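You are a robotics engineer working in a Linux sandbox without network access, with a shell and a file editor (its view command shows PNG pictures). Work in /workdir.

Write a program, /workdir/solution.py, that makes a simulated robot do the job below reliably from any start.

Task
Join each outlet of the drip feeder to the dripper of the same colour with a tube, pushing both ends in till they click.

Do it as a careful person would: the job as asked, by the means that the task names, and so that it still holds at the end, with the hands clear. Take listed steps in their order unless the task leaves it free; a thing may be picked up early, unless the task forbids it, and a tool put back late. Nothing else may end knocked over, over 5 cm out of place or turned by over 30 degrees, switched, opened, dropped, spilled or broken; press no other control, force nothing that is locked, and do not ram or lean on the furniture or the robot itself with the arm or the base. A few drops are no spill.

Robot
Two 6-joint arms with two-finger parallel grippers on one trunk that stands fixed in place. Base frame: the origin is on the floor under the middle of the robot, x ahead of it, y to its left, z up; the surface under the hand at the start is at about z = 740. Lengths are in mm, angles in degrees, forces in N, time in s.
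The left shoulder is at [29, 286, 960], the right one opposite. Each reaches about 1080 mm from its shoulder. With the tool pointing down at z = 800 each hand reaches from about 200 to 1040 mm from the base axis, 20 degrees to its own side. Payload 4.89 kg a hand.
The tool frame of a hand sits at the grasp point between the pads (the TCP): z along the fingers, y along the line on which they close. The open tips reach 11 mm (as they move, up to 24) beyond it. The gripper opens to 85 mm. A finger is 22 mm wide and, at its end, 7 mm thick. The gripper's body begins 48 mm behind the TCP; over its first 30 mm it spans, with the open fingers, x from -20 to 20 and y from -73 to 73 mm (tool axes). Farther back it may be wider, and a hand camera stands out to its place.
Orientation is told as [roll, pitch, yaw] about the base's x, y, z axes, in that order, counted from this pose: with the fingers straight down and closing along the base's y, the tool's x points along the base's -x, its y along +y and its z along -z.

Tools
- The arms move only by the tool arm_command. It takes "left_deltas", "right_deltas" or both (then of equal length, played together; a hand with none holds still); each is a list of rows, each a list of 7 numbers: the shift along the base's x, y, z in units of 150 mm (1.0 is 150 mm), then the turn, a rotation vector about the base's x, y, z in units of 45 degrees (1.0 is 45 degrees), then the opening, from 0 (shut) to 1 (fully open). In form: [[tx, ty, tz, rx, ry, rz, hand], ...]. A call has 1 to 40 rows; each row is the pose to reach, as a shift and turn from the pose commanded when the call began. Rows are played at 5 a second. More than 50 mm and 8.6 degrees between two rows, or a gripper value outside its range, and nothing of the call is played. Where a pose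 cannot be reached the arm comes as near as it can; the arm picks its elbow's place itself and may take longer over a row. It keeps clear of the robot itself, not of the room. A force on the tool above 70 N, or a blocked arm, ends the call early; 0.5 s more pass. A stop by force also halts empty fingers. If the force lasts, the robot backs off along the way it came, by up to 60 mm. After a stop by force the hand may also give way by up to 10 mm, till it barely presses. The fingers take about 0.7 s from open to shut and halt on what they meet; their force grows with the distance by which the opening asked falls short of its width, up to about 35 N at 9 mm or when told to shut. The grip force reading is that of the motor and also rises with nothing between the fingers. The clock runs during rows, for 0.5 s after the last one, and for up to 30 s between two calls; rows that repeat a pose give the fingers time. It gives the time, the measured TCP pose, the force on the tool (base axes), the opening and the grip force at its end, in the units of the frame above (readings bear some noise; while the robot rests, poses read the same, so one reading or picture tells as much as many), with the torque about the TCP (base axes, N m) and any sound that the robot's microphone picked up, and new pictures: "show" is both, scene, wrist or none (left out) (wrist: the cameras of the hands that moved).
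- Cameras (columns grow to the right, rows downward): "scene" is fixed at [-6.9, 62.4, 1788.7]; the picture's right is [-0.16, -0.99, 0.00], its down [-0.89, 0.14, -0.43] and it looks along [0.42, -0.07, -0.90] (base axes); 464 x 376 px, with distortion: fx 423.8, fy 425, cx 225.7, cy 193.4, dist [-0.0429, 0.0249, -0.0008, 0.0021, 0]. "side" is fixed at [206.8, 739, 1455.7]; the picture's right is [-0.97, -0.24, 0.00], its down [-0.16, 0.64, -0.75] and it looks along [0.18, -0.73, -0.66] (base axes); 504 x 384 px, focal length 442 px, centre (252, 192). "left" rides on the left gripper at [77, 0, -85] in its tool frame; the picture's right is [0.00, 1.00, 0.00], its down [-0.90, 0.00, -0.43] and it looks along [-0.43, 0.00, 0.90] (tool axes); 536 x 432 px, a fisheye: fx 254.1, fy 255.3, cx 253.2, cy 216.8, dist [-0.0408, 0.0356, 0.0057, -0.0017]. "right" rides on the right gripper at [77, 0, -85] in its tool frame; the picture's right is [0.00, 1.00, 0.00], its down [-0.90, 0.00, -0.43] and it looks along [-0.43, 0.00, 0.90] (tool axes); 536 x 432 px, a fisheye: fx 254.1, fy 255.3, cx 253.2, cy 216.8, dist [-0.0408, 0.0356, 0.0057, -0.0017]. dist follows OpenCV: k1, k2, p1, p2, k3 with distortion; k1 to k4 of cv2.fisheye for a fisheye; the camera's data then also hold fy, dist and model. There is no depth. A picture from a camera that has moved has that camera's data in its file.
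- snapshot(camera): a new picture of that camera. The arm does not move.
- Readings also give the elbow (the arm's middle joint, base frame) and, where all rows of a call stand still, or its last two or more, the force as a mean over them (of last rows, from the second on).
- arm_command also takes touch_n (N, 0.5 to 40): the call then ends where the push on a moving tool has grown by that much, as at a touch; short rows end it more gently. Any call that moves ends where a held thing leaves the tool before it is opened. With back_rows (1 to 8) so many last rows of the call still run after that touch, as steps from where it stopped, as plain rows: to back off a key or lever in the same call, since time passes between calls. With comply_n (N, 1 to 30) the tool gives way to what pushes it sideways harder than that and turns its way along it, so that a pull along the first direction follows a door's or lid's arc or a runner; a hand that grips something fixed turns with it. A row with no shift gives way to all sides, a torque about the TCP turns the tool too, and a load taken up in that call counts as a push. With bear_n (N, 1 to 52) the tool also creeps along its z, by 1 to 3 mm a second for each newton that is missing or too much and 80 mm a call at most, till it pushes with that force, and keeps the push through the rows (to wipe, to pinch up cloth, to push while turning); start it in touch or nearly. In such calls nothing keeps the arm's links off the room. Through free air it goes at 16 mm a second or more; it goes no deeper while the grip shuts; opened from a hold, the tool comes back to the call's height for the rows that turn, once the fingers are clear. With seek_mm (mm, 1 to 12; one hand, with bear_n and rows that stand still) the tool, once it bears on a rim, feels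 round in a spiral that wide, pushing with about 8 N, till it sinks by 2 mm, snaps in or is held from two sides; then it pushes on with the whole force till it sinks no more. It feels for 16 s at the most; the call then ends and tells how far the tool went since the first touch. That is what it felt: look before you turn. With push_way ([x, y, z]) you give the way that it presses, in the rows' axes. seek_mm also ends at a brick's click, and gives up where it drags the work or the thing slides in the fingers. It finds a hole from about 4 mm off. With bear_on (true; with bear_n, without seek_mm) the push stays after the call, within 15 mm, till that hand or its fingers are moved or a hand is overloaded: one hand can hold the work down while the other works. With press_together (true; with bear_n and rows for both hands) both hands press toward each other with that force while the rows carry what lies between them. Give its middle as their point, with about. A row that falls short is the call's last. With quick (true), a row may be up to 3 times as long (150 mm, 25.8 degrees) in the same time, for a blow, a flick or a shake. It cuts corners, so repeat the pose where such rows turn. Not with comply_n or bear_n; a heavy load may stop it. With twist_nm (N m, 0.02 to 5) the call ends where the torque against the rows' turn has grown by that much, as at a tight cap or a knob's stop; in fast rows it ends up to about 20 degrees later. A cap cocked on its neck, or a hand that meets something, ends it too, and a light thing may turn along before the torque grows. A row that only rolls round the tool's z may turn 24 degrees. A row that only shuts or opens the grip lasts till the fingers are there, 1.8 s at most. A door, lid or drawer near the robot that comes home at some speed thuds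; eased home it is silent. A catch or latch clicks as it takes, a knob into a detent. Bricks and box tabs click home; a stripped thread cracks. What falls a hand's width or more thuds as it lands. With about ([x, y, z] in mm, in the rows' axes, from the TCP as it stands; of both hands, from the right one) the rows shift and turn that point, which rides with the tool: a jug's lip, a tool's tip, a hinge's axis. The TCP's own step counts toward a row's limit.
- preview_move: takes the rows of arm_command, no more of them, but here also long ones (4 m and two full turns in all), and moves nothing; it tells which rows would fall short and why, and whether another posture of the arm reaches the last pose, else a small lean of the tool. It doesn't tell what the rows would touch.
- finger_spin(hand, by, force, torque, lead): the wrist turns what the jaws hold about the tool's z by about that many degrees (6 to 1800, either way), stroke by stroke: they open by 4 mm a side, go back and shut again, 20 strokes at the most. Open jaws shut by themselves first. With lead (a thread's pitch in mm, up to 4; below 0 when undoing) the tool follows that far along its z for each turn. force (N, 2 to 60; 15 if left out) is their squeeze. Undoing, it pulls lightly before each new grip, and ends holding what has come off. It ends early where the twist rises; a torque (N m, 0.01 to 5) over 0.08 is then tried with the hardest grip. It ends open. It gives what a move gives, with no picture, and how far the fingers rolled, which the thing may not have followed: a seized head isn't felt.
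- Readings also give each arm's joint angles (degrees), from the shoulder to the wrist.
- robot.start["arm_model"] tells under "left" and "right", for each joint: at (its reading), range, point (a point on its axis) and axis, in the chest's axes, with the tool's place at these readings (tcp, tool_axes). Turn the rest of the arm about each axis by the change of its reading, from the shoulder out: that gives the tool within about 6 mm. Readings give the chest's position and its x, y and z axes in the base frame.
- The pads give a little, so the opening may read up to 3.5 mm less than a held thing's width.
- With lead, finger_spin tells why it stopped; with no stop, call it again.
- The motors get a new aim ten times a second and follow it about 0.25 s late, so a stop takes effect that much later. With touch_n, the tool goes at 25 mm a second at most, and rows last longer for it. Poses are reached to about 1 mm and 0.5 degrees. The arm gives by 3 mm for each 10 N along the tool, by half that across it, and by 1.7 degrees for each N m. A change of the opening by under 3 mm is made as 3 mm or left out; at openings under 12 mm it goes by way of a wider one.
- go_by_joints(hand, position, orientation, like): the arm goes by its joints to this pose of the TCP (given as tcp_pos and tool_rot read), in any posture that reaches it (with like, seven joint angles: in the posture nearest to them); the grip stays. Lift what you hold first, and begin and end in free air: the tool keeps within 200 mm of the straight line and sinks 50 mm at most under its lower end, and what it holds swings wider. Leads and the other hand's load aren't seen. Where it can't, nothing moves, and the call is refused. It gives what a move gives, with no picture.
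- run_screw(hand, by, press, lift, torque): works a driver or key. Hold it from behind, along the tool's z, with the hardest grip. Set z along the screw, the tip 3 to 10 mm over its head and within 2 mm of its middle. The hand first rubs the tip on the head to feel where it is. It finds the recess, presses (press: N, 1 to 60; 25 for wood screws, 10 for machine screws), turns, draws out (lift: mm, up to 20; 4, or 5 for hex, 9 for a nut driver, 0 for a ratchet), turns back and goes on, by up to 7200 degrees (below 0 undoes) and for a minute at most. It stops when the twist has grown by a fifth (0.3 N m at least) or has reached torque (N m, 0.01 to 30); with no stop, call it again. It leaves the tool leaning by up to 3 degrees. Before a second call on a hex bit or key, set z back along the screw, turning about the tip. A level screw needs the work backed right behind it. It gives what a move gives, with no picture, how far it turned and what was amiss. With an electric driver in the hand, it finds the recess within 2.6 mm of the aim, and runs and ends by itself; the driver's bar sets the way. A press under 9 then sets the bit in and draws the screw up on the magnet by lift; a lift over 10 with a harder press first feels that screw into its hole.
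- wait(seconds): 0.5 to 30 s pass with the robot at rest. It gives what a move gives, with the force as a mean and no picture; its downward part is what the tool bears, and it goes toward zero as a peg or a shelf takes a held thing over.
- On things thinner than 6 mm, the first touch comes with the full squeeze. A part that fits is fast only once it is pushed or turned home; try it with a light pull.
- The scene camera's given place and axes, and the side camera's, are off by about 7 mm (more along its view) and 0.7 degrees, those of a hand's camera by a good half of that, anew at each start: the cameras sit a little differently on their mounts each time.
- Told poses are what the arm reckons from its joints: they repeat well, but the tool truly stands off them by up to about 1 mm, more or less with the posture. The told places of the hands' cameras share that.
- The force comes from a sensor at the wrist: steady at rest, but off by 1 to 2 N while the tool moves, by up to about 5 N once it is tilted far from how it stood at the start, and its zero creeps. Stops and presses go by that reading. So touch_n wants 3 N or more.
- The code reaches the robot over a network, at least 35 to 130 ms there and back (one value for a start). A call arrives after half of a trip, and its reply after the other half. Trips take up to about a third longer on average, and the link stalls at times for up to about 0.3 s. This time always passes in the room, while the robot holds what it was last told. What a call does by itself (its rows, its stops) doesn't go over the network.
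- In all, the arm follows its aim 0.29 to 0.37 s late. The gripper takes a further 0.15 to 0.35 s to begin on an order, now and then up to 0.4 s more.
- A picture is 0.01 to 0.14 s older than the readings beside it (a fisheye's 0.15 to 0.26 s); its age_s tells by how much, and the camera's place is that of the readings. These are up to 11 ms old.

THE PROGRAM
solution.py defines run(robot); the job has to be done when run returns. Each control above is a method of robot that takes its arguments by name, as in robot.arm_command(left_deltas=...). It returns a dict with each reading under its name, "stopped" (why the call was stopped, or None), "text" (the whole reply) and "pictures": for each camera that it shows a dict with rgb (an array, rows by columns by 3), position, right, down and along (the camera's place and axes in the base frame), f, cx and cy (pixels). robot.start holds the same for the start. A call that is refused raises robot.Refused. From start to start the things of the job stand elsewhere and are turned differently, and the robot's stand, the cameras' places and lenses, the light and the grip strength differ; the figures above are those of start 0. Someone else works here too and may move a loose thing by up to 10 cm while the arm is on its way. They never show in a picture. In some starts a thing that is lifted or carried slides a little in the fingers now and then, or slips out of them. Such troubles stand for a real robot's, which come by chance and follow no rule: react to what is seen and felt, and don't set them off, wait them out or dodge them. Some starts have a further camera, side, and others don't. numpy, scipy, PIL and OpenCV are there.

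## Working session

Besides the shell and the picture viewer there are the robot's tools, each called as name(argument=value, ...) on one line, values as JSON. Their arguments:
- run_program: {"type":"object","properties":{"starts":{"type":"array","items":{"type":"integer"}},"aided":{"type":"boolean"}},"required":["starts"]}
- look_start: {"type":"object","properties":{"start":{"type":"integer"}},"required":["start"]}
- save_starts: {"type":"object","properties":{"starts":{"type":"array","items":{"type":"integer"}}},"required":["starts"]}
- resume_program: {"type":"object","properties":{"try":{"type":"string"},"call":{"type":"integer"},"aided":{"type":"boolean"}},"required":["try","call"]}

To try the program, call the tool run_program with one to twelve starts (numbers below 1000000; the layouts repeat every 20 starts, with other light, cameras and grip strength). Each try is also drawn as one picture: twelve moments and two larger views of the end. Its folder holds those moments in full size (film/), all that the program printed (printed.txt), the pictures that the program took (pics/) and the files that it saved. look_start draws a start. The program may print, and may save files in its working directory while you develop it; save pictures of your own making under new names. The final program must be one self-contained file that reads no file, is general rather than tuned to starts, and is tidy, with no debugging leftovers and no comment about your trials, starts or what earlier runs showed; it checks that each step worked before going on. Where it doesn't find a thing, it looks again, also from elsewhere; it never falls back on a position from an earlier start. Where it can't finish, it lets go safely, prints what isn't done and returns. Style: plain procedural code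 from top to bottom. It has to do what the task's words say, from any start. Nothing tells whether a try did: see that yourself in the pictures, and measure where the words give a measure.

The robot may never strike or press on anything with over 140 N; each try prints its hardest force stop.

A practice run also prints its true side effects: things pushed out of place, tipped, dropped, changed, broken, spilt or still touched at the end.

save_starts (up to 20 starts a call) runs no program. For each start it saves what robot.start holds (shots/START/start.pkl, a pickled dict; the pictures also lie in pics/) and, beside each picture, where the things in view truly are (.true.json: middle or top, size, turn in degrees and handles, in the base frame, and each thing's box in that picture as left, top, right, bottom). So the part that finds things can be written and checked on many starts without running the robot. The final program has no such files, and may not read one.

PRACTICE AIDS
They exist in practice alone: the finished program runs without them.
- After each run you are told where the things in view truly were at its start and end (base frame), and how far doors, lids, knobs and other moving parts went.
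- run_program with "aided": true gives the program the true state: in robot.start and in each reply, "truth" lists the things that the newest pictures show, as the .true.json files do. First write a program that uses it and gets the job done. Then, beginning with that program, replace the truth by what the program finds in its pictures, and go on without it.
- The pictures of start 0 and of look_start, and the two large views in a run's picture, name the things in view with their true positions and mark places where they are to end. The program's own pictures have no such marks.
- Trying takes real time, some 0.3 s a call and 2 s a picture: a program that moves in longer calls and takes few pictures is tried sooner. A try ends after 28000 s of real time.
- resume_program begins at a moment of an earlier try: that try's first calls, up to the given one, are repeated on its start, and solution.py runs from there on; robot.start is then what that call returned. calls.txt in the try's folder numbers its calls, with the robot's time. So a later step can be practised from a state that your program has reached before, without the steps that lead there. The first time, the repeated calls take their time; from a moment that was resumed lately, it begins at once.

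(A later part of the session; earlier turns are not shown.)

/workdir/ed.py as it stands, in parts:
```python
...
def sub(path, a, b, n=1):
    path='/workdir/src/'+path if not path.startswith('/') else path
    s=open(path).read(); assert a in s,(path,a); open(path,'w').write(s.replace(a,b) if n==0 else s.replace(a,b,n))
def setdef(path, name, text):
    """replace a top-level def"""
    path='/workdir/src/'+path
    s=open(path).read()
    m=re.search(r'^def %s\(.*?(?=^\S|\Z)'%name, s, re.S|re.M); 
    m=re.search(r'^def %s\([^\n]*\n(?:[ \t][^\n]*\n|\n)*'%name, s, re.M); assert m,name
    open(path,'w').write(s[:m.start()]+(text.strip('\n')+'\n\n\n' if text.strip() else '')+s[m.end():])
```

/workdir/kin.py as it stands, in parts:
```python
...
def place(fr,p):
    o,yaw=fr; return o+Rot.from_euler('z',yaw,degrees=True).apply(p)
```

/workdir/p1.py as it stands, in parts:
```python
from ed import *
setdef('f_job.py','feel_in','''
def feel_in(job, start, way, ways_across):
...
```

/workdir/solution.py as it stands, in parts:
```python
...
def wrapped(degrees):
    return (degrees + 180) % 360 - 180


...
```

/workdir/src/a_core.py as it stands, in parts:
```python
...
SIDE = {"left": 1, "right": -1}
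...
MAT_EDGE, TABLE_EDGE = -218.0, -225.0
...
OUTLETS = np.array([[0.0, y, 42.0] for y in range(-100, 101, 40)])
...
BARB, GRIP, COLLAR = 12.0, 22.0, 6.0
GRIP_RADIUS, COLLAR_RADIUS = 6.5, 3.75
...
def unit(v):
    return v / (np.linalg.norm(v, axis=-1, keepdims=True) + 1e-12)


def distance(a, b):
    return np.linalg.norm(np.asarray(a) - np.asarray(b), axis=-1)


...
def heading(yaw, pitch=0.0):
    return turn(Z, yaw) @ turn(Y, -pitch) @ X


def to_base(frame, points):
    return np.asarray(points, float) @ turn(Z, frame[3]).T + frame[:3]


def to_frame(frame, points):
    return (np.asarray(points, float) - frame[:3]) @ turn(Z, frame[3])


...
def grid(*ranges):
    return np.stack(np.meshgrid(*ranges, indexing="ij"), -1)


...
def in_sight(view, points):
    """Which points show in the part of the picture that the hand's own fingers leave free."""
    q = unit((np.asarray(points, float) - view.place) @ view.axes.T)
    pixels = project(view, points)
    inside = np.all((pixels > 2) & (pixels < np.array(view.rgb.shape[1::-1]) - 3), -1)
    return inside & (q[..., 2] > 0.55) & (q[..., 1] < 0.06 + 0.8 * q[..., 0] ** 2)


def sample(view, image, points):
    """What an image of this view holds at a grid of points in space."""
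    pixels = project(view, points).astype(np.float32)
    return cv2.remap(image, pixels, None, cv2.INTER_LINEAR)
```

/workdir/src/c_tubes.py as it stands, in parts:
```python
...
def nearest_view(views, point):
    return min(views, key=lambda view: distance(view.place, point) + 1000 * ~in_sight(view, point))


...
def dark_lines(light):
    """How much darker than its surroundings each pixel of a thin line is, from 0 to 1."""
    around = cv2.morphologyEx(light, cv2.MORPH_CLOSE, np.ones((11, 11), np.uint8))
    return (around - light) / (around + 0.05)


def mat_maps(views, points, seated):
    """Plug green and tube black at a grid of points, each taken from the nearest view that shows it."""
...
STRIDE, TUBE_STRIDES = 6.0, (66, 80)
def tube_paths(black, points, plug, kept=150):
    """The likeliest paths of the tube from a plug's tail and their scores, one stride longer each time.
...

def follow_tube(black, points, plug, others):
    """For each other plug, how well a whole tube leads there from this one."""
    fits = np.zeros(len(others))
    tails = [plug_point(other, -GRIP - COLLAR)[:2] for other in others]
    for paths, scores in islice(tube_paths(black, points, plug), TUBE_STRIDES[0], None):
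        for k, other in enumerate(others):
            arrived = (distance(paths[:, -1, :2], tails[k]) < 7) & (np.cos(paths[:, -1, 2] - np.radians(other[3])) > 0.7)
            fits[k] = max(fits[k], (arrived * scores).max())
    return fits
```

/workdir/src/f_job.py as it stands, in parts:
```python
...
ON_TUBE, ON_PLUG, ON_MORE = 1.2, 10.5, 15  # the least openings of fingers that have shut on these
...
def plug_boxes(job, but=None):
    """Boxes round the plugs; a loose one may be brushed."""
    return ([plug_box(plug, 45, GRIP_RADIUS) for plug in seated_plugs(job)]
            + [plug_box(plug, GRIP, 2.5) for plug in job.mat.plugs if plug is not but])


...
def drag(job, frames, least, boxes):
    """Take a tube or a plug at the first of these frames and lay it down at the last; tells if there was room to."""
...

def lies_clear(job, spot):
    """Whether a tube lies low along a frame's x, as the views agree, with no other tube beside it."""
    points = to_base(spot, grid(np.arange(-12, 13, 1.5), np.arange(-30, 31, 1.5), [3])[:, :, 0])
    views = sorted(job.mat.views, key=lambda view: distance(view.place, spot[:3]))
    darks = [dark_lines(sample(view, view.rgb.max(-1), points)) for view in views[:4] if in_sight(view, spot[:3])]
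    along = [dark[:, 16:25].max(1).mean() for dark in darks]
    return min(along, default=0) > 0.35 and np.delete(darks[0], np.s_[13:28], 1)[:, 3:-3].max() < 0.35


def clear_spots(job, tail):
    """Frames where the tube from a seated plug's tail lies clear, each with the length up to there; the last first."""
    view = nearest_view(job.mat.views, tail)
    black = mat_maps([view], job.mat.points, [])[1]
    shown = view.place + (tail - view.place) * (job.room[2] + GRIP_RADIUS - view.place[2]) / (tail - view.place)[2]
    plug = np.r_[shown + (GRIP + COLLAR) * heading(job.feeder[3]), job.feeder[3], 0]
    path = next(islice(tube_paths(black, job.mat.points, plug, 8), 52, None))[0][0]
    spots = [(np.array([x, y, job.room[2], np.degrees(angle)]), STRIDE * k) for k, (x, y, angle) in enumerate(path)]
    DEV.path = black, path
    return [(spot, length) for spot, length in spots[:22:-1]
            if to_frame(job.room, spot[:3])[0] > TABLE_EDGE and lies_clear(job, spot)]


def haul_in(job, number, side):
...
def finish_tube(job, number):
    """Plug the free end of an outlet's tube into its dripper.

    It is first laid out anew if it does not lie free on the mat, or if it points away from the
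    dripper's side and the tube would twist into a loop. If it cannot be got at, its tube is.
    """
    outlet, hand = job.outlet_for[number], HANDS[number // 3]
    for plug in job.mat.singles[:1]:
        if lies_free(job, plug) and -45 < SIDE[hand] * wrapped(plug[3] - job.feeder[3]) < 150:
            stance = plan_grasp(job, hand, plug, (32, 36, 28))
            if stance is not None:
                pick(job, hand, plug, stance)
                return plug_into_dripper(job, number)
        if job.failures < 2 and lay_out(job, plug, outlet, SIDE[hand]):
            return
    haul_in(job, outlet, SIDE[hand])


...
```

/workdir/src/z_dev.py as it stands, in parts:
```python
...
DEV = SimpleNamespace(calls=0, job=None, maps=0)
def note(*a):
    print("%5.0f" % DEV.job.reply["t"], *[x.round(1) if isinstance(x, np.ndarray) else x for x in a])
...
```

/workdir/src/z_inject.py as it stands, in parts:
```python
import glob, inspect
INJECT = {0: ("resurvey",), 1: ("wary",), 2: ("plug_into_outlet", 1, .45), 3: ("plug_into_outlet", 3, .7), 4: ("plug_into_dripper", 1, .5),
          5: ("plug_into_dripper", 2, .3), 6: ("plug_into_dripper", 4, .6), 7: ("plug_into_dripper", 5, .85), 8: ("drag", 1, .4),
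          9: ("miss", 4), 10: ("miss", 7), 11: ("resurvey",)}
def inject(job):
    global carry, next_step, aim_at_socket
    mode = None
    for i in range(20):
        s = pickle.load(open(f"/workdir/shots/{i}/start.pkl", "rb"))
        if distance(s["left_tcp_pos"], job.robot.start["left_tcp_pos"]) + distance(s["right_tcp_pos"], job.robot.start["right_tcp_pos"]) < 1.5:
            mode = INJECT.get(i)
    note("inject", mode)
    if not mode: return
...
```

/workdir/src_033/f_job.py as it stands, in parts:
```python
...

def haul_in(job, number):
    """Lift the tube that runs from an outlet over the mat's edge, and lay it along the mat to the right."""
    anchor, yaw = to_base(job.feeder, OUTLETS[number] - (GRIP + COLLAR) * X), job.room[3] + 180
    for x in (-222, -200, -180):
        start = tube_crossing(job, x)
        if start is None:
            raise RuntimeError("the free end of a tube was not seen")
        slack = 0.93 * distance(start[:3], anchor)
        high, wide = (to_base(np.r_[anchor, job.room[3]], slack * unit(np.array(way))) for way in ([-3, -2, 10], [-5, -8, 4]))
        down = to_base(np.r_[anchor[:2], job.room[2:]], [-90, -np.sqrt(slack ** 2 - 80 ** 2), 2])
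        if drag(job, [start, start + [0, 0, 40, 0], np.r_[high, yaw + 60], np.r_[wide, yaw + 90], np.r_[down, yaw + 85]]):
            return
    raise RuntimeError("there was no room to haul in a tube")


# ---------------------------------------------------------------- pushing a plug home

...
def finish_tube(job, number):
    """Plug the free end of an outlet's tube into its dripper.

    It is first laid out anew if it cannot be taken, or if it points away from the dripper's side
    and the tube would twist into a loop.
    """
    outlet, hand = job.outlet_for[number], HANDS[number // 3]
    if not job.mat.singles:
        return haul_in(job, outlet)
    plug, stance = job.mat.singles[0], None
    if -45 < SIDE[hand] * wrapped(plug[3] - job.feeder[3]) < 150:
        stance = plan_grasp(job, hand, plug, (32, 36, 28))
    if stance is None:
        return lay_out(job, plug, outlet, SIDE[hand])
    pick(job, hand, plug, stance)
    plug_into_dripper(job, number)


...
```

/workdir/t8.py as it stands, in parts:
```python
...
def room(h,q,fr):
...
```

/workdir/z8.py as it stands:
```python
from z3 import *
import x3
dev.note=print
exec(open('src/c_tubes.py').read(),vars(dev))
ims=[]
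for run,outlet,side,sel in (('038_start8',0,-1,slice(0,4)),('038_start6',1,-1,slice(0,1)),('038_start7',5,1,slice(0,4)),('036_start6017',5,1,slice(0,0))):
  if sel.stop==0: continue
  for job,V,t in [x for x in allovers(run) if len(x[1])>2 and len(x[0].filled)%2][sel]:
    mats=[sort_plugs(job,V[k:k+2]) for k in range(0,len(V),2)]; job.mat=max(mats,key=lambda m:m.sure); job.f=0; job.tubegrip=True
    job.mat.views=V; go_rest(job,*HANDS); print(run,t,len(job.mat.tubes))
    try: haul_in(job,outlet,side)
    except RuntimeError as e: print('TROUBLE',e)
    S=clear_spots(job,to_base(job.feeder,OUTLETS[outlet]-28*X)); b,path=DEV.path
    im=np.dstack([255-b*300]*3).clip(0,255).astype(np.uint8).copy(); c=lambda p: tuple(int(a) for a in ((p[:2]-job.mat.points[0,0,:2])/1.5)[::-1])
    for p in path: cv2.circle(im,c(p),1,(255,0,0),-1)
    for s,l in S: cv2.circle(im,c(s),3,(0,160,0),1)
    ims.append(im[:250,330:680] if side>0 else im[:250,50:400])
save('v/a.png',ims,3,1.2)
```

View /workdir/v/a.png

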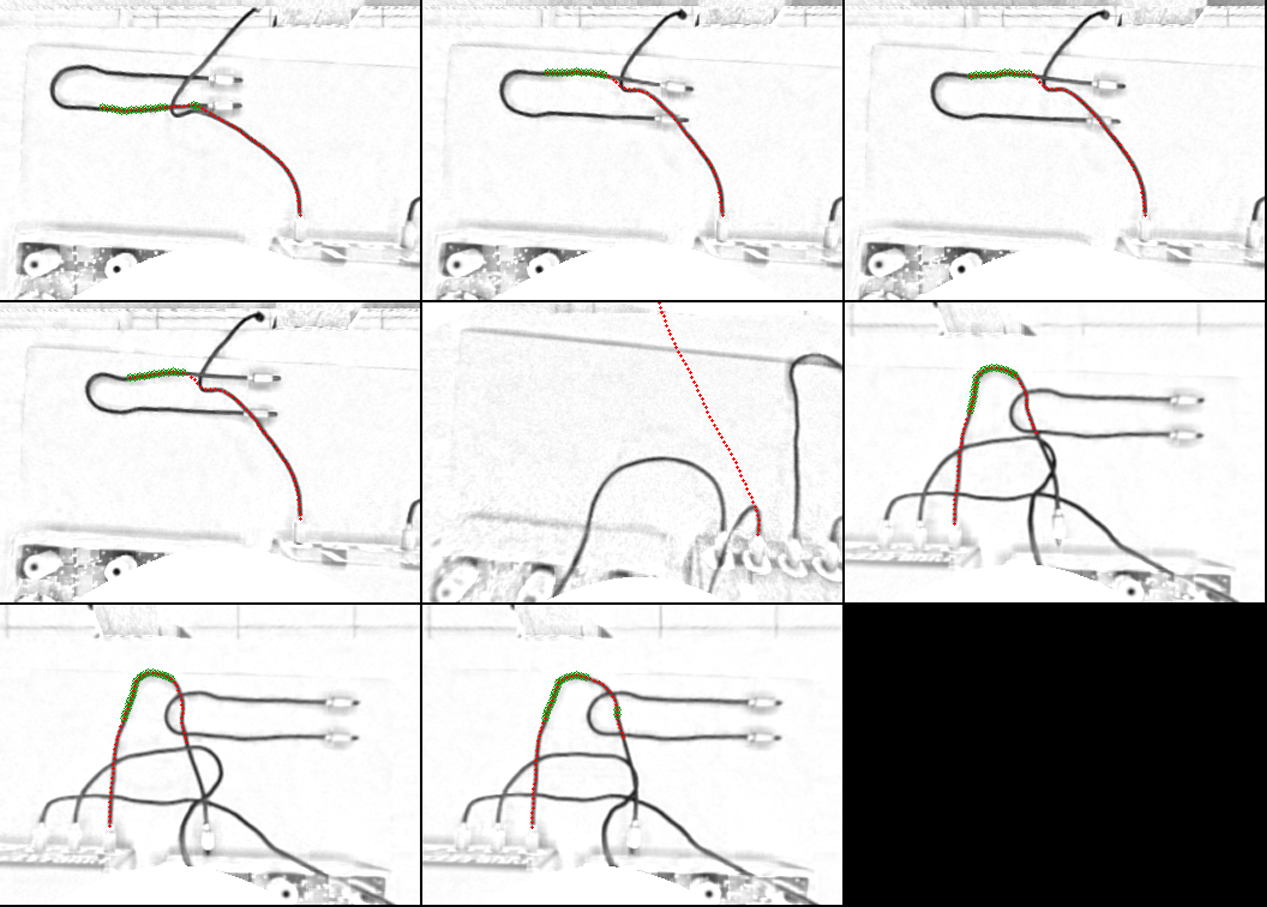

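```bash
cd /workdir; python3 - <<'E'
from ed import *
f='f_job.py'
sub('c_tubes.py','''def follow_tube(''','''def trace(black, points, plug, strides):
    """The way that a tube takes from a plug's tail, as rows of x, y and direction in radians."""
    return next(islice(tube_paths(black, points, plug, 8), strides, None))[0][0]


def follow_tube(''')
setdef(f,'lies_clear','''
def lies_clear(job, spot):
    """Whether a tube lies low along a frame's x, as the views agree, with no other tube beside it."""
    points = to_base(spot, grid(np.arange(-12, 13, 1.5), np.arange(-30, 31, 1.5), [3])[:, :, 0])
    views = sorted(job.mat.views, key=lambda view: distance(view.place, spot[:3]))
    darks = [dark_lines(sample(view, view.rgb.max(-1), points)) for view in views[:4] if in_sight(view, spot[:3])]
    along = [dark[:, 14:27].max(1).mean() for dark in darks]
    return min(along, default=0) > 0.35 and np.delete(darks[0], np.s_[13:28], 1)[:, 6:-6].max() < 0.35
''')
setdef(f,'clear_spots','''
def clear_spots(job, tail):
    """Frames where the tube from a seated plug's tail lies clear, each with the length up to there; the last first."""
    mat, view = job.mat, nearest_view(job.mat.views, tail)
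    shown = view.place + (tail - view.place) * (job.room[2] + GRIP_RADIUS - view.place[2]) / (tail - view.place)[2]
    plug = np.r_[shown + (GRIP + COLLAR) * heading(job.feeder[3]), job.feeder[3], 0]
    path = trace(mat_maps([view], mat.points, [])[1], mat.points, plug, 52)
    unused = np.reshape([trace(mat.black, mat.points, end, 36) for tube in mat.tubes for end in tube], (-1, 3))
    spots = [(np.array([x, y, job.room[2], np.degrees(angle)]), STRIDE * k) for k, (x, y, angle) in enumerate(path)]
    DEV.path = mat_maps([view], mat.points, [])[1], path
    return [(spot, length) for spot, length in spots[:17:-1] if to_frame(job.room, spot[:3])[0] > TABLE_EDGE
            and distance(unused[:, :2], spot[:2]).min(initial=99) > 12 and lies_clear(job, spot)]
''')
setdef(f,'haul_in','''
def haul_in(job, number):
    """Lift an outlet's tube over to the outlet's other side, so that its free end comes off whatever it hangs over."""
    tail = np.r_[to_base(job.feeder, OUTLETS[number] - (GRIP + COLLAR) * X), job.feeder[3]]
    for start, length in clear_spots(job, tail[:3])[::3]:
        note("haul", to_frame(job.room, start[:3]), start[3] - job.room[3], length)
        side = -np.sign(to_frame(tail, start[:3])[1])
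        last = start[3] + np.clip(tail[3] + 180 - 60 * side - start[3], -120, 120)
        high, wide, down = (to_base(tail, 0.8 * length * unit(np.array(way)))
                            for way in ([-5, side, 10], [-6, 8 * side, 4], [-6, 8 * side, 0]))
        frames = [start, start + [0, 0, 40, 0], np.r_[high, (start[3] + last) / 2], np.r_[wide, last],
                  np.r_[down[:2], job.room[2] + 8, last]]
        if drag(job, frames, ON_TUBE, plug_boxes(job)):
            return
    raise RuntimeError("the free end of a tube could not be reached")
''')
sub(f,'haul_in(job, outlet, SIDE[hand])','haul_in(job, outlet)')
s=open('z8.py').read().replace('haul_in(job,outlet,side)','haul_in(job,outlet)').replace("('038_start6',1,-1,slice(0,1)),","")
open('z8.py','w').write(s)
E
OMP_NUM_THREADS=1 python3 z8.py 2>&1 | tail -40
```

```text
038_start8 376.7 3
TROUBLE the free end of a tube could not be reached
038_start8 450.5 3
TROUBLE the free end of a tube could not be reached
038_start8 521.7 3
TROUBLE the free end of a tube could not be reached
038_start8 688.2 3
TROUBLE the free end of a tube could not be reached
038_start7 566.4 1
haul [-213.47  160.95    0.  ] 54.00000000000002 240.0
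drag left [-213.47  160.95   24.  ] [-143.2  -53.6   32. ] yaw -128 to -8 tilt 0
  grip 4.5 [0 0 0]
038_start7 596.6 1
haul [-212.48  162.24    0.  ] 60.00000000000001 234.0
drag left [-212.48  162.24   24.  ] [-140.32  -49.76   32.  ] yaw -122 to -2 tilt 0
  grip 4.5 [0 0 0]
038_start7 736.0 1
haul [-168.91  193.64    0.  ] 5.928065282651012 288.0
drag left [-168.91  193.64   24.  ] [-165.28  -83.91   32.  ] yaw 4 to 124 tilt 0
  grip 4.5 [0 0 0]
```

View /workdir/v/a.png

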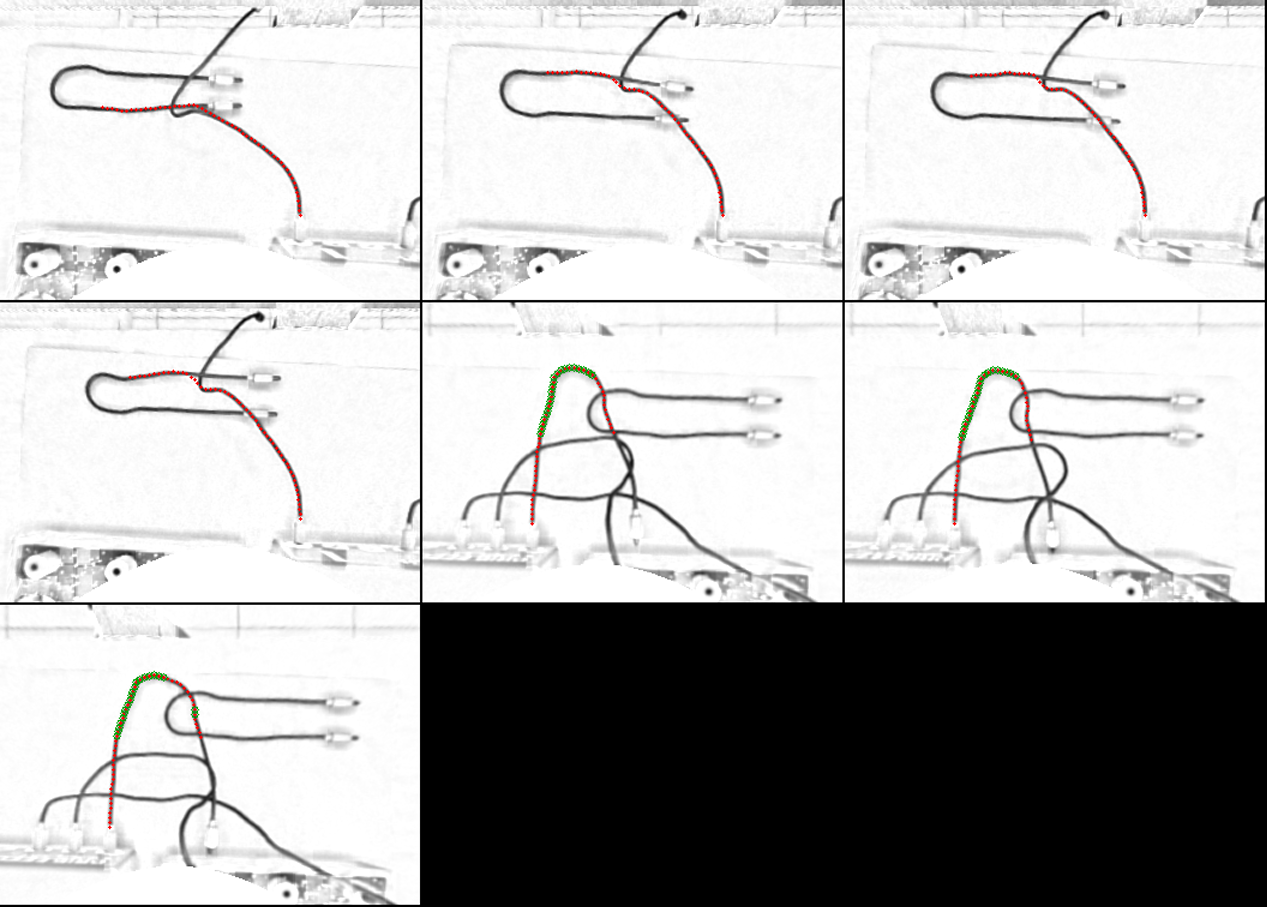

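```bash
cd /workdir; python3 - <<'E'
from ed import *
f='f_job.py'
sub(f,'last = start[3] + np.clip(tail[3] + 180 - 60 * side - start[3], -120, 120)','last = start[3] + wrapped(tail[3] - 90 * side - start[3])')
sub(f,'0.8 * length * unit','0.7 * length * unit')
s=open('src/z_inject.py').read()
a=s.index('INJECT = '); b=s.index('def inject')
s=s[:a]+'''O, D = "plug_into_outlet", "plug_into_dripper"
INJECT = {0: (D, 3, .5), 1: ("wary",), 2: (O, 4, .3), 3: ("drag", 2, .5), 4: (D, 1, .5), 5: (D, 2, .3), 6: (D, 6, .6), 7: (D, 5, .85),
          8: ("drag", 1, .4), 9: (O, 5, .5), 10: (O, 6, .8), 11: ("drag", 4, .7)}
'''+s[b:]
open('src/z_inject.py','w').write(s)
E
./build.sh; python3 lint.py; OMP_NUM_THREADS=1 python3 z8.py 2>&1 | tail -12; tail -22 solution.py
```

```text
1603 solution.py
unused: ['glob', 'run', 'time', 'traceback', 'truth_held']
unused local truth_near {'job'}
038_start7 566.4 1
haul [-213.47  160.95    0.  ] 54.00000000000002 240.0
drag left [-213.47  160.95   24.  ] [-128.8  -34.4   32. ] yaw 52 to 88 tilt 0
  grip 4.5 [0 0 0]
038_start7 596.6 1
haul [-212.48  162.24    0.  ] 60.00000000000001 234.0
drag left [-212.48  162.24   24.  ] [-126.28  -31.04   32.  ] yaw 58 to 88 tilt 0
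  grip 4.5 [0 0 0]
038_start7 736.0 1
haul [-168.91  193.64    0.  ] 5.928065282651012 288.0
drag left [-168.91  193.64   24.  ] [-147.97  -60.89   32.  ] yaw 4 to 88 tilt 0
  grip 4.5 [0 0 0]
                    raise RuntimeError("injected drop")
            real(job, stops)


STEPS, TRIES = 40, 5


def run(robot):
    job = dev_job(robot)
    inject(job)
    for _ in range(STEPS):
        try:
            if next_step(job):
                break
            job.failures = 0
            checkpoint(job)
        except (RuntimeError, robot.Refused) as trouble:
            print(f"Trouble: {trouble}")
            if not recover(job) or job.failures == TRIES:
                break
    print("." * 2000)
    note("filled", sorted(map(int, job.filled)))
```

run_program(starts=[0,1,2,3,4,5,6,7,8,9,10,11], aided=true)

```text
start 0: the program ran to its end; ended at 458 s after 363 calls; force stops 0; side effects: none; picture: runs/041_start0/film.png
truly, at the start (base frame, mm): drip tube middle [371.0, 228.0, 752.0]; tube end middle [346.0, 352.0, 755.0], turned 42.0 degrees; tube end middle [390.0, 353.0, 755.0], turned 33.0 degrees; drip tube middle [377.0, -57.0, 752.0]; tube end middle [352.0, 67.0, 755.0], turned 42.0 degrees; tube end middle [396.0, 68.0, 755.0], turned 33.0 degrees; drip tube middle [384.0, -342.0, 752.0]; tube end middle [359.0, -218.0, 755.0], turned 42.0 degrees; tube end middle [403.0, -217.0, 755.0], turned 33.0 degrees; drip tube middle [459.0, 230.0, 752.0]; tube end middle [434.0, 354.0, 755.0], turned 42.0 degrees; tube end middle [478.0, 355.0, 755.0], turned 33.0 degrees; drip tube middle [465.0, -55.0, 752.0]; tube end middle [440.0, 69.0, 755.0], turned 42.0 degrees; tube end middle [484.0, 70.0, 755.0], turned 33.0 degrees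; drip tube middle [472.0, -340.0, 752.0]
truly, at the end (base frame, mm): drip tube middle [371.0, 228.0, 752.0]; tube end middle [346.0, 352.0, 755.0], turned 26.0 degrees; tube end middle [390.0, 353.0, 756.0], turned 20.0 degrees; drip tube middle [462.0, 125.0, 855.0]; tube end middle [570.0, 185.0, 839.0], turned -119.0 degrees; tube end middle [534.0, 43.0, 791.0], turned 171.0 degrees; drip tube middle [380.0, -342.0, 752.0]; tube end middle [356.0, -218.0, 756.0], turned 17.0 degrees; tube end middle [390.0, -217.0, 756.0], turned 40.0 degrees; drip tube middle [459.0, 230.0, 752.0]; tube end middle [434.0, 354.0, 755.0], turned 28.0 degrees; tube end middle [478.0, 355.0, 755.0], turned 24.0 degrees; drip tube middle [501.0, 180.0, 834.0]; tube end middle [566.0, 345.0, 840.0], turned -123.0 degrees; tube end middle [533.0, 4.0, 791.0], turned 83.0 degrees; drip tube middle [362.0, -52.0, 774.0]
ached
  431 over 3 tubes sure 0.88 [[-264.1, 130.1, 6.5, 89.9, 0.0]]
Trouble: the free end of a tube could not be reached
  438 over 3 tubes sure 0.88 [[-264.8, 128.9, 6.5, 92.4, 0.0]]
Trouble: the free end of a tube could not be reached
  445 over 3 tubes sure 0.88 [[-264.4, 130.1, 6.5, 90.5, 0.0]]
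Trouble: the free end of a tube could not be reached
  452 over 3 tubes sure 0.89 [[-264.2, 129.0, 6.5, 90.4, 0.0]]
Trouble: the free end of a tube could not be reached
................................................................................................................................................................................................................................................................................................................................................................................................................................................................................................................................................................................................................................................................................................................................................................................................................................................................................................................................................................................................................................................................................................................................................................................................................................................................................................................................................................................................................................................................................................................................................................................................................................................................................................................................................................................................................................................................................................................................................................................................................................................................................
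  458 filled [0, 3, 4, 6, 8]

start 1: the program ran to its end; ended at 1167 s after 660 calls; force stops 0; side effects: none; picture: runs/041_start1/film.png
truly, at the start (base frame, mm): drip tube middle [413.0, 166.0, 752.0]; tube end middle [400.0, 292.0, 755.0], turned 37.0 degrees; tube end middle [444.0, 289.0, 755.0], turned 28.0 degrees; drip tube middle [394.0, -119.0, 752.0]; tube end middle [381.0, 7.0, 755.0], turned 37.0 degrees; tube end middle [425.0, 4.0, 755.0], turned 28.0 degrees; drip tube middle [375.0, -403.0, 752.0]; tube end middle [362.0, -277.0, 755.0], turned 37.0 degrees; tube end middle [406.0, -280.0, 755.0], turned 28.0 degrees; drip tube middle [501.0, 160.0, 752.0]; tube end middle [487.0, 286.0, 755.0], turned 37.0 degrees; tube end middle [531.0, 283.0, 755.0], turned 28.0 degrees; drip tube middle [482.0, -124.0, 752.0]; tube end middle [469.0, 2.0, 755.0], turned 37.0 degrees; tube end middle [512.0, -1.0, 755.0], turned 28.0 degrees; drip tube middle [463.0, -409.0, 752.0]
truly, at the end (base frame, mm): drip tube middle [530.0, -287.0, 850.0]; tube end middle [570.0, -462.0, 839.0], turned 174.0 degrees; tube end middle [555.0, -116.0, 791.0], turned -149.0 degrees; drip tube middle [496.0, 61.0, 837.0]; tube end middle [608.0, 107.0, 839.0], turned -120.0 degrees; tube end middle [560.0, -35.0, 791.0], turned -172.0 degrees; drip tube middle [509.0, -238.0, 815.0]; tube end middle [581.0, -302.0, 840.0], turned 144.0 degrees; tube end middle [552.0, -155.0, 791.0], turned 78.0 degrees; drip tube middle [502.0, 112.0, 847.0]; tube end middle [613.0, 186.0, 839.0], turned -137.0 degrees; tube end middle [563.0, 5.0, 791.0], turned -138.0 degrees; drip tube middle [544.0, 104.0, 825.0]; tube end middle [619.0, 266.0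, 839.0], turned -123.0 degrees; tube end middle [557.0, -74.0, 791.0], turned 77.0 degrees; drip tube middle [507.0, -299.0, 810.0]
clarity 0.74 drift 0.2
 1149   probe [0. 0.] 0
 1153   push 0 0 depth 2.2 load 1.2 [-0.6  1.8] False
 1154   push 0 0 depth 4.2 load 4.3 [-0.6  1.2] False
 1155   push 0 0 depth 6.5 load 3.4 [-0.8  1.2] False
 1156   push 0 0 depth 7.4 load 7.7 [-0.5  0.8] False
 1157   push 0 0 depth 8.7 load 12.7 [-0.2 -1.8] False
 1158   heard snap
 1158   push 0 0 depth 12.8 load 8.4 [1.6 1.5] True
 1162 checkpoint call 654
 1166 over 0 tubes sure 1.00 []
............................................................................................................................................................................................................................................................................................................................................................................................................................................................................................................................................................................................................................................................................................................................................................................................................................................................................................................................................................................................................................................................................................................................................................................................................................................................................................................................................................................................................................................................................................................................................................................................................................................................................................................................................................................................................................................................................................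....................................................................................................................................................................................
 1166 filled [0, 1, 2, 3, 4, 5, 6, 7, 8, 9, 10, 11]

start 2: the program ran to its end; ended at 616 s after 456 calls; force stops 0; side effects: none; picture: runs/041_start2/film.png
truly, at the start (base frame, mm): drip tube middle [467.0, 89.0, 752.0]; tube end middle [450.0, 214.0, 755.0], turned 38.0 degrees; tube end middle [494.0, 213.0, 755.0], turned 30.0 degrees; drip tube middle [455.0, -196.0, 752.0]; tube end middle [439.0, -70.0, 755.0], turned 38.0 degrees; tube end middle [483.0, -72.0, 755.0], turned 30.0 degrees; drip tube middle [444.0, -481.0, 752.0]; tube end middle [427.0, -355.0, 755.0], turned 38.0 degrees; tube end middle [471.0, -357.0, 755.0], turned 30.0 degrees; drip tube middle [555.0, 85.0, 752.0]; tube end middle [538.0, 211.0, 755.0], turned 38.0 degrees; tube end middle [582.0, 209.0, 755.0], turned 30.0 degrees; drip tube middle [543.0, -199.0, 752.0]; tube end middle [527.0, -74.0, 755.0], turned 38.0 degrees; tube end middle [571.0, -76.0, 755.0], turned 30.0 degrees; drip tube middle [532.0, -484.0, 752.0]
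truly, at the end (base frame, mm): drip tube middle [467.0, 89.0, 752.0]; tube end middle [450.0, 214.0, 755.0], turned 20.0 degrees; tube end middle [494.0, 213.0, 756.0], turned 23.0 degrees; drip tube middle [551.0, -22.0, 854.0]; tube end middle [663.0, 34.0, 840.0], turned -119.0 degrees; tube end middle [619.0, -108.0, 791.0], turned 180.0 degrees; drip tube middle [438.0, -248.0, 752.0]; tube end middle [511.0, -134.0, 756.0], turned -37.0 degrees; tube end middle [556.0, -205.0, 755.0], turned -49.0 degrees; drip tube middle [555.0, 85.0, 752.0]; tube end middle [538.0, 211.0, 755.0], turned 22.0 degrees; tube end middle [582.0, 209.0, 755.0], turned 19.0 degrees; drip tube middle [597.0, 30.0, 833.0]; tube end middle [669.0, 194.0, 839.0], turned -124.0 degrees; tube end middle [617.0, -148.0, 791.0], turned 81.0 degrees; drip tube middle [570.0, -373.0, 814.0]
 43.1, 1.5] match 0.90
  582   near [-62.5, -31.8, 6.5, 42.6, -1.0] match 0.91
  582   near flat [-62.2, -31.6, 6.5, 42.8, 1.0] match 0.91
  585   down [ 0.1  0.3 -0.2  0.  -0.1 -0.2] [0.2 0.1 0.6]
  586   grip 12.7 [ 0.2 -0.1  0.9]
  586   held [-13.9  -0.   25.1 180.   14.9] y -0.1
  588 outlet 1 50 55
  596   in hand [ 0.  -0.3  1.6 -0.   4.1] tip 2.4 match 0.83
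  596   socket [0.  0.6 0.1] clarity 0.28 drift 0.3
Trouble: there was no room to hold the feeder
................................................................................................................................................................................................................................................................................................................................................................................................................................................................................................................................................................................................................................................................................................................................................................................................................................................................................................................................................................................................................................................................................................................................................................................................................................................................................................................................................................................................................................................................................................................................................................................................................................................................................................................................................................................................................................................................................................................................................................................................................................................................................
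  616 filled [0, 3, 4, 6, 8, 10]

start 3: the program ran to its end; ended at 1032 s after 699 calls; force stops 0; side effects: none; picture: runs/041_start3/film.png
truly, at the start (base frame, mm): drip tube middle [274.0, 190.0, 752.0]; tube end middle [253.0, 315.0, 755.0], turned 40.0 degrees; tube end middle [297.0, 314.0, 755.0], turned 32.0 degrees; drip tube middle [272.0, -95.0, 752.0]; tube end middle [251.0, 30.0, 755.0], turned 40.0 degrees; tube end middle [295.0, 29.0, 755.0], turned 32.0 degrees; drip tube middle [270.0, -380.0, 752.0]; tube end middle [249.0, -255.0, 755.0], turned 40.0 degrees; tube end middle [293.0, -256.0, 755.0], turned 32.0 degrees; drip tube middle [362.0, 189.0, 752.0]; tube end middle [341.0, 314.0, 755.0], turned 40.0 degrees; tube end middle [385.0, 314.0, 755.0], turned 32.0 degrees; drip tube middle [360.0, -96.0, 752.0]; tube end middle [339.0, 29.0, 755.0], turned 40.0 degrees; tube end middle [383.0, 29.0, 755.0], turned 32.0 degrees; drip tube middle [358.0, -381.0, 752.0]
truly, at the end (base frame, mm): drip tube middle [417.0, -257.0, 829.0]; tube end middle [468.0, -428.0, 840.0], turned 145.0 degrees; tube end middle [432.0, -83.0, 791.0], turned -75.0 degrees; drip tube middle [363.0, 90.0, 838.0]; tube end middle [472.0, 142.0, 839.0], turned -119.0 degrees; tube end middle [433.0, -2.0, 791.0], turned 149.0 degrees; drip tube middle [385.0, -213.0, 817.0]; tube end middle [469.0, -268.0, 839.0], turned 156.0 degrees; tube end middle [432.0, -123.0, 791.0], turned 101.0 degrees; drip tube middle [365.0, 141.0, 848.0]; tube end middle [472.0, 222.0, 839.0], turned -138.0 degrees; tube end middle [433.0, 38.0, 791.0], turned 152.0 degrees; drip tube middle [408.0, 136.0, 826.0]; tube end middle [473.0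, 301.0, 839.0], turned -124.0 degrees; tube end middle [432.0, -42.0, 791.0], turned 82.0 degrees; drip tube middle [414.0, -262.0, 812.0]
. ] clarity 0.65 drift 0.2
 1016   probe [0. 0.] 0
 1019   push 0 0 depth 3.0 load 1.6 [0.8 0.8] False
 1020   push 0 0 depth 4.8 load 3.1 [0.3 0.9] False
 1021   push 0 0 depth 6.9 load 3.3 [-0.6  2. ] False
 1022   push 0 0 depth 7.9 load 8.1 [0.5 0. ] False
 1022   push 0 0 depth 9.3 load 12.3 [ 0.5 -0.4] False
 1023   heard snap
 1023   push 0 0 depth 13.1 load 7.9 [-0.9  0.1] True
 1027 checkpoint call 693
 1032 over 0 tubes sure 1.00 []
.....................................................................................................................................................................................................................................................................................................................................................................................................................................................................................................................................................................................................................................................................................................................................................................................................................................................................................................................................................................................................................................................................................................................................................................................................................................................................................................................................................................................................................................................................................................................................................................................................................................................................................................................................................................................................................................................................................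...........................................................................................................................................................................................
 1032 filled [0, 1, 2, 3, 4, 5, 6, 7, 8, 9, 10, 11]

start 4: the program ran to its end; ended at 1032 s after 628 calls; force stops 0; side effects: none; picture: runs/041_start4/film.png
truly, at the start (base frame, mm): drip tube middle [299.0, 209.0, 752.0]; tube end middle [270.0, 332.0, 755.0], turned 44.0 degrees; tube end middle [314.0, 335.0, 755.0], turned 35.0 degrees; drip tube middle [316.0, -75.0, 752.0]; tube end middle [287.0, 48.0, 755.0], turned 44.0 degrees; tube end middle [331.0, 50.0, 755.0], turned 35.0 degrees; drip tube middle [332.0, -360.0, 752.0]; tube end middle [303.0, -237.0, 755.0], turned 44.0 degrees; tube end middle [347.0, -234.0, 755.0], turned 35.0 degrees; drip tube middle [387.0, 214.0, 752.0]; tube end middle [358.0, 337.0, 755.0], turned 44.0 degrees; tube end middle [402.0, 340.0, 755.0], turned 35.0 degrees; drip tube middle [403.0, -70.0, 752.0]; tube end middle [374.0, 53.0, 755.0], turned 44.0 degrees; tube end middle [418.0, 56.0, 755.0], turned 35.0 degrees; drip tube middle [420.0, -355.0, 752.0]
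truly, at the end (base frame, mm): drip tube middle [468.0, -228.0, 831.0]; tube end middle [533.0, -394.0, 839.0], turned 164.0 degrees; tube end middle [475.0, -52.0, 791.0], turned 94.0 degrees; drip tube middle [394.0, 114.0, 840.0]; tube end middle [500.0, 175.0, 839.0], turned -119.0 degrees; tube end middle [469.0, 28.0, 791.0], turned 102.0 degrees; drip tube middle [434.0, -184.0, 820.0]; tube end middle [524.0, -235.0, 839.0], turned 152.0 degrees; tube end middle [476.0, -92.0, 792.0], turned 110.0 degrees; drip tube middle [394.0, 166.0, 851.0]; tube end middle [495.0, 254.0, 839.0], turned -130.0 degrees; tube end middle [467.0, 68.0, 791.0], turned 98.0 degrees; drip tube middle [435.0, 164.0, 828.0]; tube end middle [490.0, 334.0, 839.0], turned -132.0 degrees; tube end middle [472.0, -11.0, 791.0], turned 85.0 degrees; drip tube middle [462.0, -234.0, 811.0]
] clarity 0.69 drift 0.1
 1014   probe [0. 0.] 0
 1018   push 0 0 depth 2.8 load 2.1 [-2.1  1.5] False
 1018   push 0 0 depth 4.2 load 3.8 [0.  0.4] False
 1019   push 0 0 depth 6.9 load 4.1 [-1.8  0.4] False
 1020   push 0 0 depth 7.6 load 7.6 [1.5 1.4] False
 1021   push 0 0 depth 9.0 load 13.2 [ 1.4 -0.3] False
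 1022   heard snap
 1022   push 0 0 depth 12.6 load 7.6 [-1.4  0.6] True
 1026 checkpoint call 622
 1031 over 0 tubes sure 1.00 []
................................................................................................................................................................................................................................................................................................................................................................................................................................................................................................................................................................................................................................................................................................................................................................................................................................................................................................................................................................................................................................................................................................................................................................................................................................................................................................................................................................................................................................................................................................................................................................................................................................................................................................................................................................................................................................................................................................................................................................................................................................................................................
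 1031 filled [0, 1, 2, 3, 4, 5, 6, 7, 8, 9, 10, 11]

start 5: the program ran to its end; ended at 1004 s after 626 calls; force stops 0; side effects: none; picture: runs/041_start5/film.png
truly, at the start (base frame, mm): drip tube middle [385.0, 174.0, 752.0]; tube end middle [355.0, 297.0, 755.0], turned 44.0 degrees; tube end middle [399.0, 300.0, 755.0], turned 36.0 degrees; drip tube middle [404.0, -111.0, 752.0]; tube end middle [374.0, 12.0, 755.0], turned 44.0 degrees; tube end middle [418.0, 15.0, 755.0], turned 36.0 degrees; drip tube middle [423.0, -395.0, 752.0]; tube end middle [393.0, -272.0, 755.0], turned 44.0 degrees; tube end middle [437.0, -269.0, 755.0], turned 36.0 degrees; drip tube middle [473.0, 179.0, 752.0]; tube end middle [443.0, 303.0, 755.0], turned 44.0 degrees; tube end middle [487.0, 305.0, 755.0], turned 36.0 degrees; drip tube middle [492.0, -105.0, 752.0]; tube end middle [462.0, 18.0, 755.0], turned 44.0 degrees; tube end middle [505.0, 21.0, 755.0], turned 36.0 degrees; drip tube middle [510.0, -389.0, 752.0]
truly, at the end (base frame, mm): drip tube middle [555.0, -262.0, 833.0]; tube end middle [624.0, -428.0, 839.0], turned 176.0 degrees; tube end middle [563.0, -86.0, 791.0], turned 95.0 degrees; drip tube middle [481.0, 80.0, 838.0]; tube end middle [586.0, 141.0, 839.0], turned -121.0 degrees; tube end middle [557.0, -6.0, 791.0], turned 113.0 degrees; drip tube middle [521.0, -217.0, 825.0]; tube end middle [613.0, -268.0, 839.0], turned 157.0 degrees; tube end middle [565.0, -126.0, 791.0], turned 114.0 degrees; drip tube middle [479.0, 131.0, 848.0]; tube end middle [580.0, 220.0, 839.0], turned -130.0 degrees; tube end middle [555.0, 34.0, 791.0], turned 121.0 degrees; drip tube middle [522.0, 130.0, 826.0]; tube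 end middle [575.0, 300.0, 839.0], turned -124.0 degrees; tube end middle [560.0, -45.0, 791.0], turned 85.0 degrees; drip tube middle [546.0, -273.0, 810.0]
  push 0 0 depth 3.0 load 5.7 [0.9 2.7] False
  990   push 0 0 depth 4.0 load 3.3 [0.2 0.7] False
  991   push 0 0 depth 5.5 load 6.1 [-0.2  0.6] False
  992   push 0 0 depth 7.8 load 6.0 [-0.4  0.3] False
  992   push 0 0 depth 8.7 load 10.1 [-0.3  0.1] False
  993   push 0 0 depth 9.8 load 14.8 [-0.8  0.5] False
  994   heard snap
  994   push 0 0 depth 14.1 load 9.2 [-1.3 -1.3] True
  998 checkpoint call 620
 1003 over 0 tubes sure 1.00 []
...................................................................................................................................................................................................................................................................................................................................................................................................................................................................................................................................................................................................................................................................................................................................................................................................................................................................................................................................................................................................................................................................................................................................................................................................................................................................................................................................................................................................................................................................................................................................................................................................................................................................................................................................................................................................................................................................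.............................................................................................................................................................................................................
 1003 filled [0, 1, 2, 3, 4, 5, 6, 7, 8, 9, 10, 11]

start 6: the program ran to its end; ended at 989 s after 727 calls; force stops 0; side effects: none; picture: runs/041_start6/film.png
truly, at the start (base frame, mm): drip tube middle [386.0, 288.0, 752.0]; tube end middle [376.0, 414.0, 755.0], turned 35.0 degrees; tube end middle [420.0, 410.0, 755.0], turned 27.0 degrees; drip tube middle [358.0, 4.0, 752.0]; tube end middle [348.0, 130.0, 755.0], turned 35.0 degrees; tube end middle [392.0, 126.0, 755.0], turned 27.0 degrees; drip tube middle [330.0, -280.0, 752.0]; tube end middle [321.0, -153.0, 755.0], turned 35.0 degrees; tube end middle [364.0, -158.0, 755.0], turned 27.0 degrees; drip tube middle [473.0, 279.0, 752.0]; tube end middle [464.0, 405.0, 755.0], turned 35.0 degrees; tube end middle [507.0, 401.0, 755.0], turned 27.0 degrees; drip tube middle [445.0, -5.0, 752.0]; tube end middle [436.0, 122.0, 755.0], turned 35.0 degrees; tube end middle [480.0, 117.0, 755.0], turned 27.0 degrees; drip tube middle [418.0, -288.0, 752.0]
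truly, at the end (base frame, mm): drip tube middle [480.0, -145.0, 856.0]; tube end middle [501.0, -310.0, 839.0], turned 78.0 degrees; tube end middle [518.0, 2.0, 791.0], turned -110.0 degrees; drip tube middle [466.0, 181.0, 837.0]; tube end middle [579.0, 222.0, 839.0], turned -115.0 degrees; tube end middle [526.0, 82.0, 791.0], turned 147.0 degrees; drip tube middle [439.0, -104.0, 804.0]; tube end middle [511.0, -151.0, 840.0], turned 158.0 degrees; tube end middle [515.0, -38.0, 791.0], turned 77.0 degrees; drip tube middle [473.0, 233.0, 846.0]; tube end middle [587.0, 302.0, 839.0], turned -136.0 degrees; tube end middle [531.0, 122.0, 791.0], turned 158.0 degrees; drip tube middle [516.0, 222.0, 826.0]; tube end middle [595.0, 381.0, 839.0], turned -124.0 degrees; tube end middle [523.0, 43.0, 791.0], turned 77.0 degrees; drip tube middle [448.0, -175.0, 804.0]
arity 0.64 drift 0.1
  969   probe [0. 0.] 0
  973   push 0 0 depth 2.5 load 2.7 [-0.1  2. ] False
  974   push 0 0 depth 4.1 load 5.1 [0.3 0.5] False
  975   push 0 0 depth 6.2 load 5.0 [-0.5  0.4] False
  976   push 0 0 depth 7.6 load 10.1 [-0.3  0.4] False
  977   push 0 0 depth 8.7 load 14.3 [ 1.4 -0.6] False
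  978   heard snap
  978   push 0 0 depth 12.6 load 11.5 [-0.1  0.4] True
  983 checkpoint call 721
  988 over 0 tubes sure 1.00 []
................................................................................................................................................................................................................................................................................................................................................................................................................................................................................................................................................................................................................................................................................................................................................................................................................................................................................................................................................................................................................................................................................................................................................................................................................................................................................................................................................................................................................................................................................................................................................................................................................................................................................................................................................................................................................................................................................................................................................................................................................................................................................
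  988 filled [0, 1, 2, 3, 4, 5, 6, 7, 8, 9, 10, 11]

start 7: the program ran to its end; ended at 1004 s after 725 calls; force stops 0; side effects: none; picture: runs/041_start7/film.png
truly, at the start (base frame, mm): drip tube middle [397.0, 214.0, 752.0]; tube end middle [379.0, 339.0, 755.0], turned 39.0 degrees; tube end middle [423.0, 338.0, 755.0], turned 30.0 degrees; drip tube middle [388.0, -71.0, 752.0]; tube end middle [370.0, 55.0, 755.0], turned 39.0 degrees; tube end middle [414.0, 53.0, 755.0], turned 30.0 degrees; drip tube middle [378.0, -356.0, 752.0]; tube end middle [360.0, -230.0, 755.0], turned 39.0 degrees; tube end middle [404.0, -232.0, 755.0], turned 30.0 degrees; drip tube middle [485.0, 211.0, 752.0]; tube end middle [467.0, 337.0, 755.0], turned 39.0 degrees; tube end middle [511.0, 335.0, 755.0], turned 30.0 degrees; drip tube middle [476.0, -74.0, 752.0]; tube end middle [458.0, 52.0, 755.0], turned 39.0 degrees; tube end middle [502.0, 50.0, 755.0], turned 30.0 degrees; drip tube middle [466.0, -359.0, 752.0]
truly, at the end (base frame, mm): drip tube middle [529.0, -233.0, 850.0]; tube end middle [575.0, -408.0, 839.0], turned 167.0 degrees; tube end middle [548.0, -62.0, 791.0], turned 114.0 degrees; drip tube middle [495.0, 119.0, 826.0]; tube end middle [594.0, 161.0, 840.0], turned -119.0 degrees; tube end middle [551.0, 18.0, 791.0], turned 110.0 degrees; drip tube middle [507.0, -186.0, 817.0]; tube end middle [580.0, -248.0, 839.0], turned 148.0 degrees; tube end middle [547.0, -102.0, 791.0], turned 84.0 degrees; drip tube middle [496.0, 185.0, 841.0]; tube end middle [596.0, 241.0, 839.0], turned 121.0 degrees; tube end middle [552.0, 58.0, 791.0], turned 118.0 degrees; drip tube middle [529.0, 157.0, 825.0]; tube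 end middle [599.0, 321.0, 839.0], turned -125.0 degrees; tube end middle [549.0, -21.0, 791.0], turned 80.0 degrees; drip tube middle [508.0, -248.0, 810.0]
arity 0.66 drift 0.6
  986   probe [0. 0.] 0
  990   push 0 0 depth 2.4 load 3.1 [-1.   2.8] False
  991   push 0 0 depth 3.7 load 4.2 [-0.6  1. ] False
  992   push 0 0 depth 6.5 load 5.3 [-0.8  0.5] False
  992   push 0 0 depth 7.4 load 9.7 [-0.6  0.3] False
  993   push 0 0 depth 8.3 load 13.0 [-1.1  0.2] False
  994   heard snap
  994   push 0 0 depth 12.5 load 8.4 [-0.9  0.1] True
  998 checkpoint call 719
 1003 over 0 tubes sure 1.00 []
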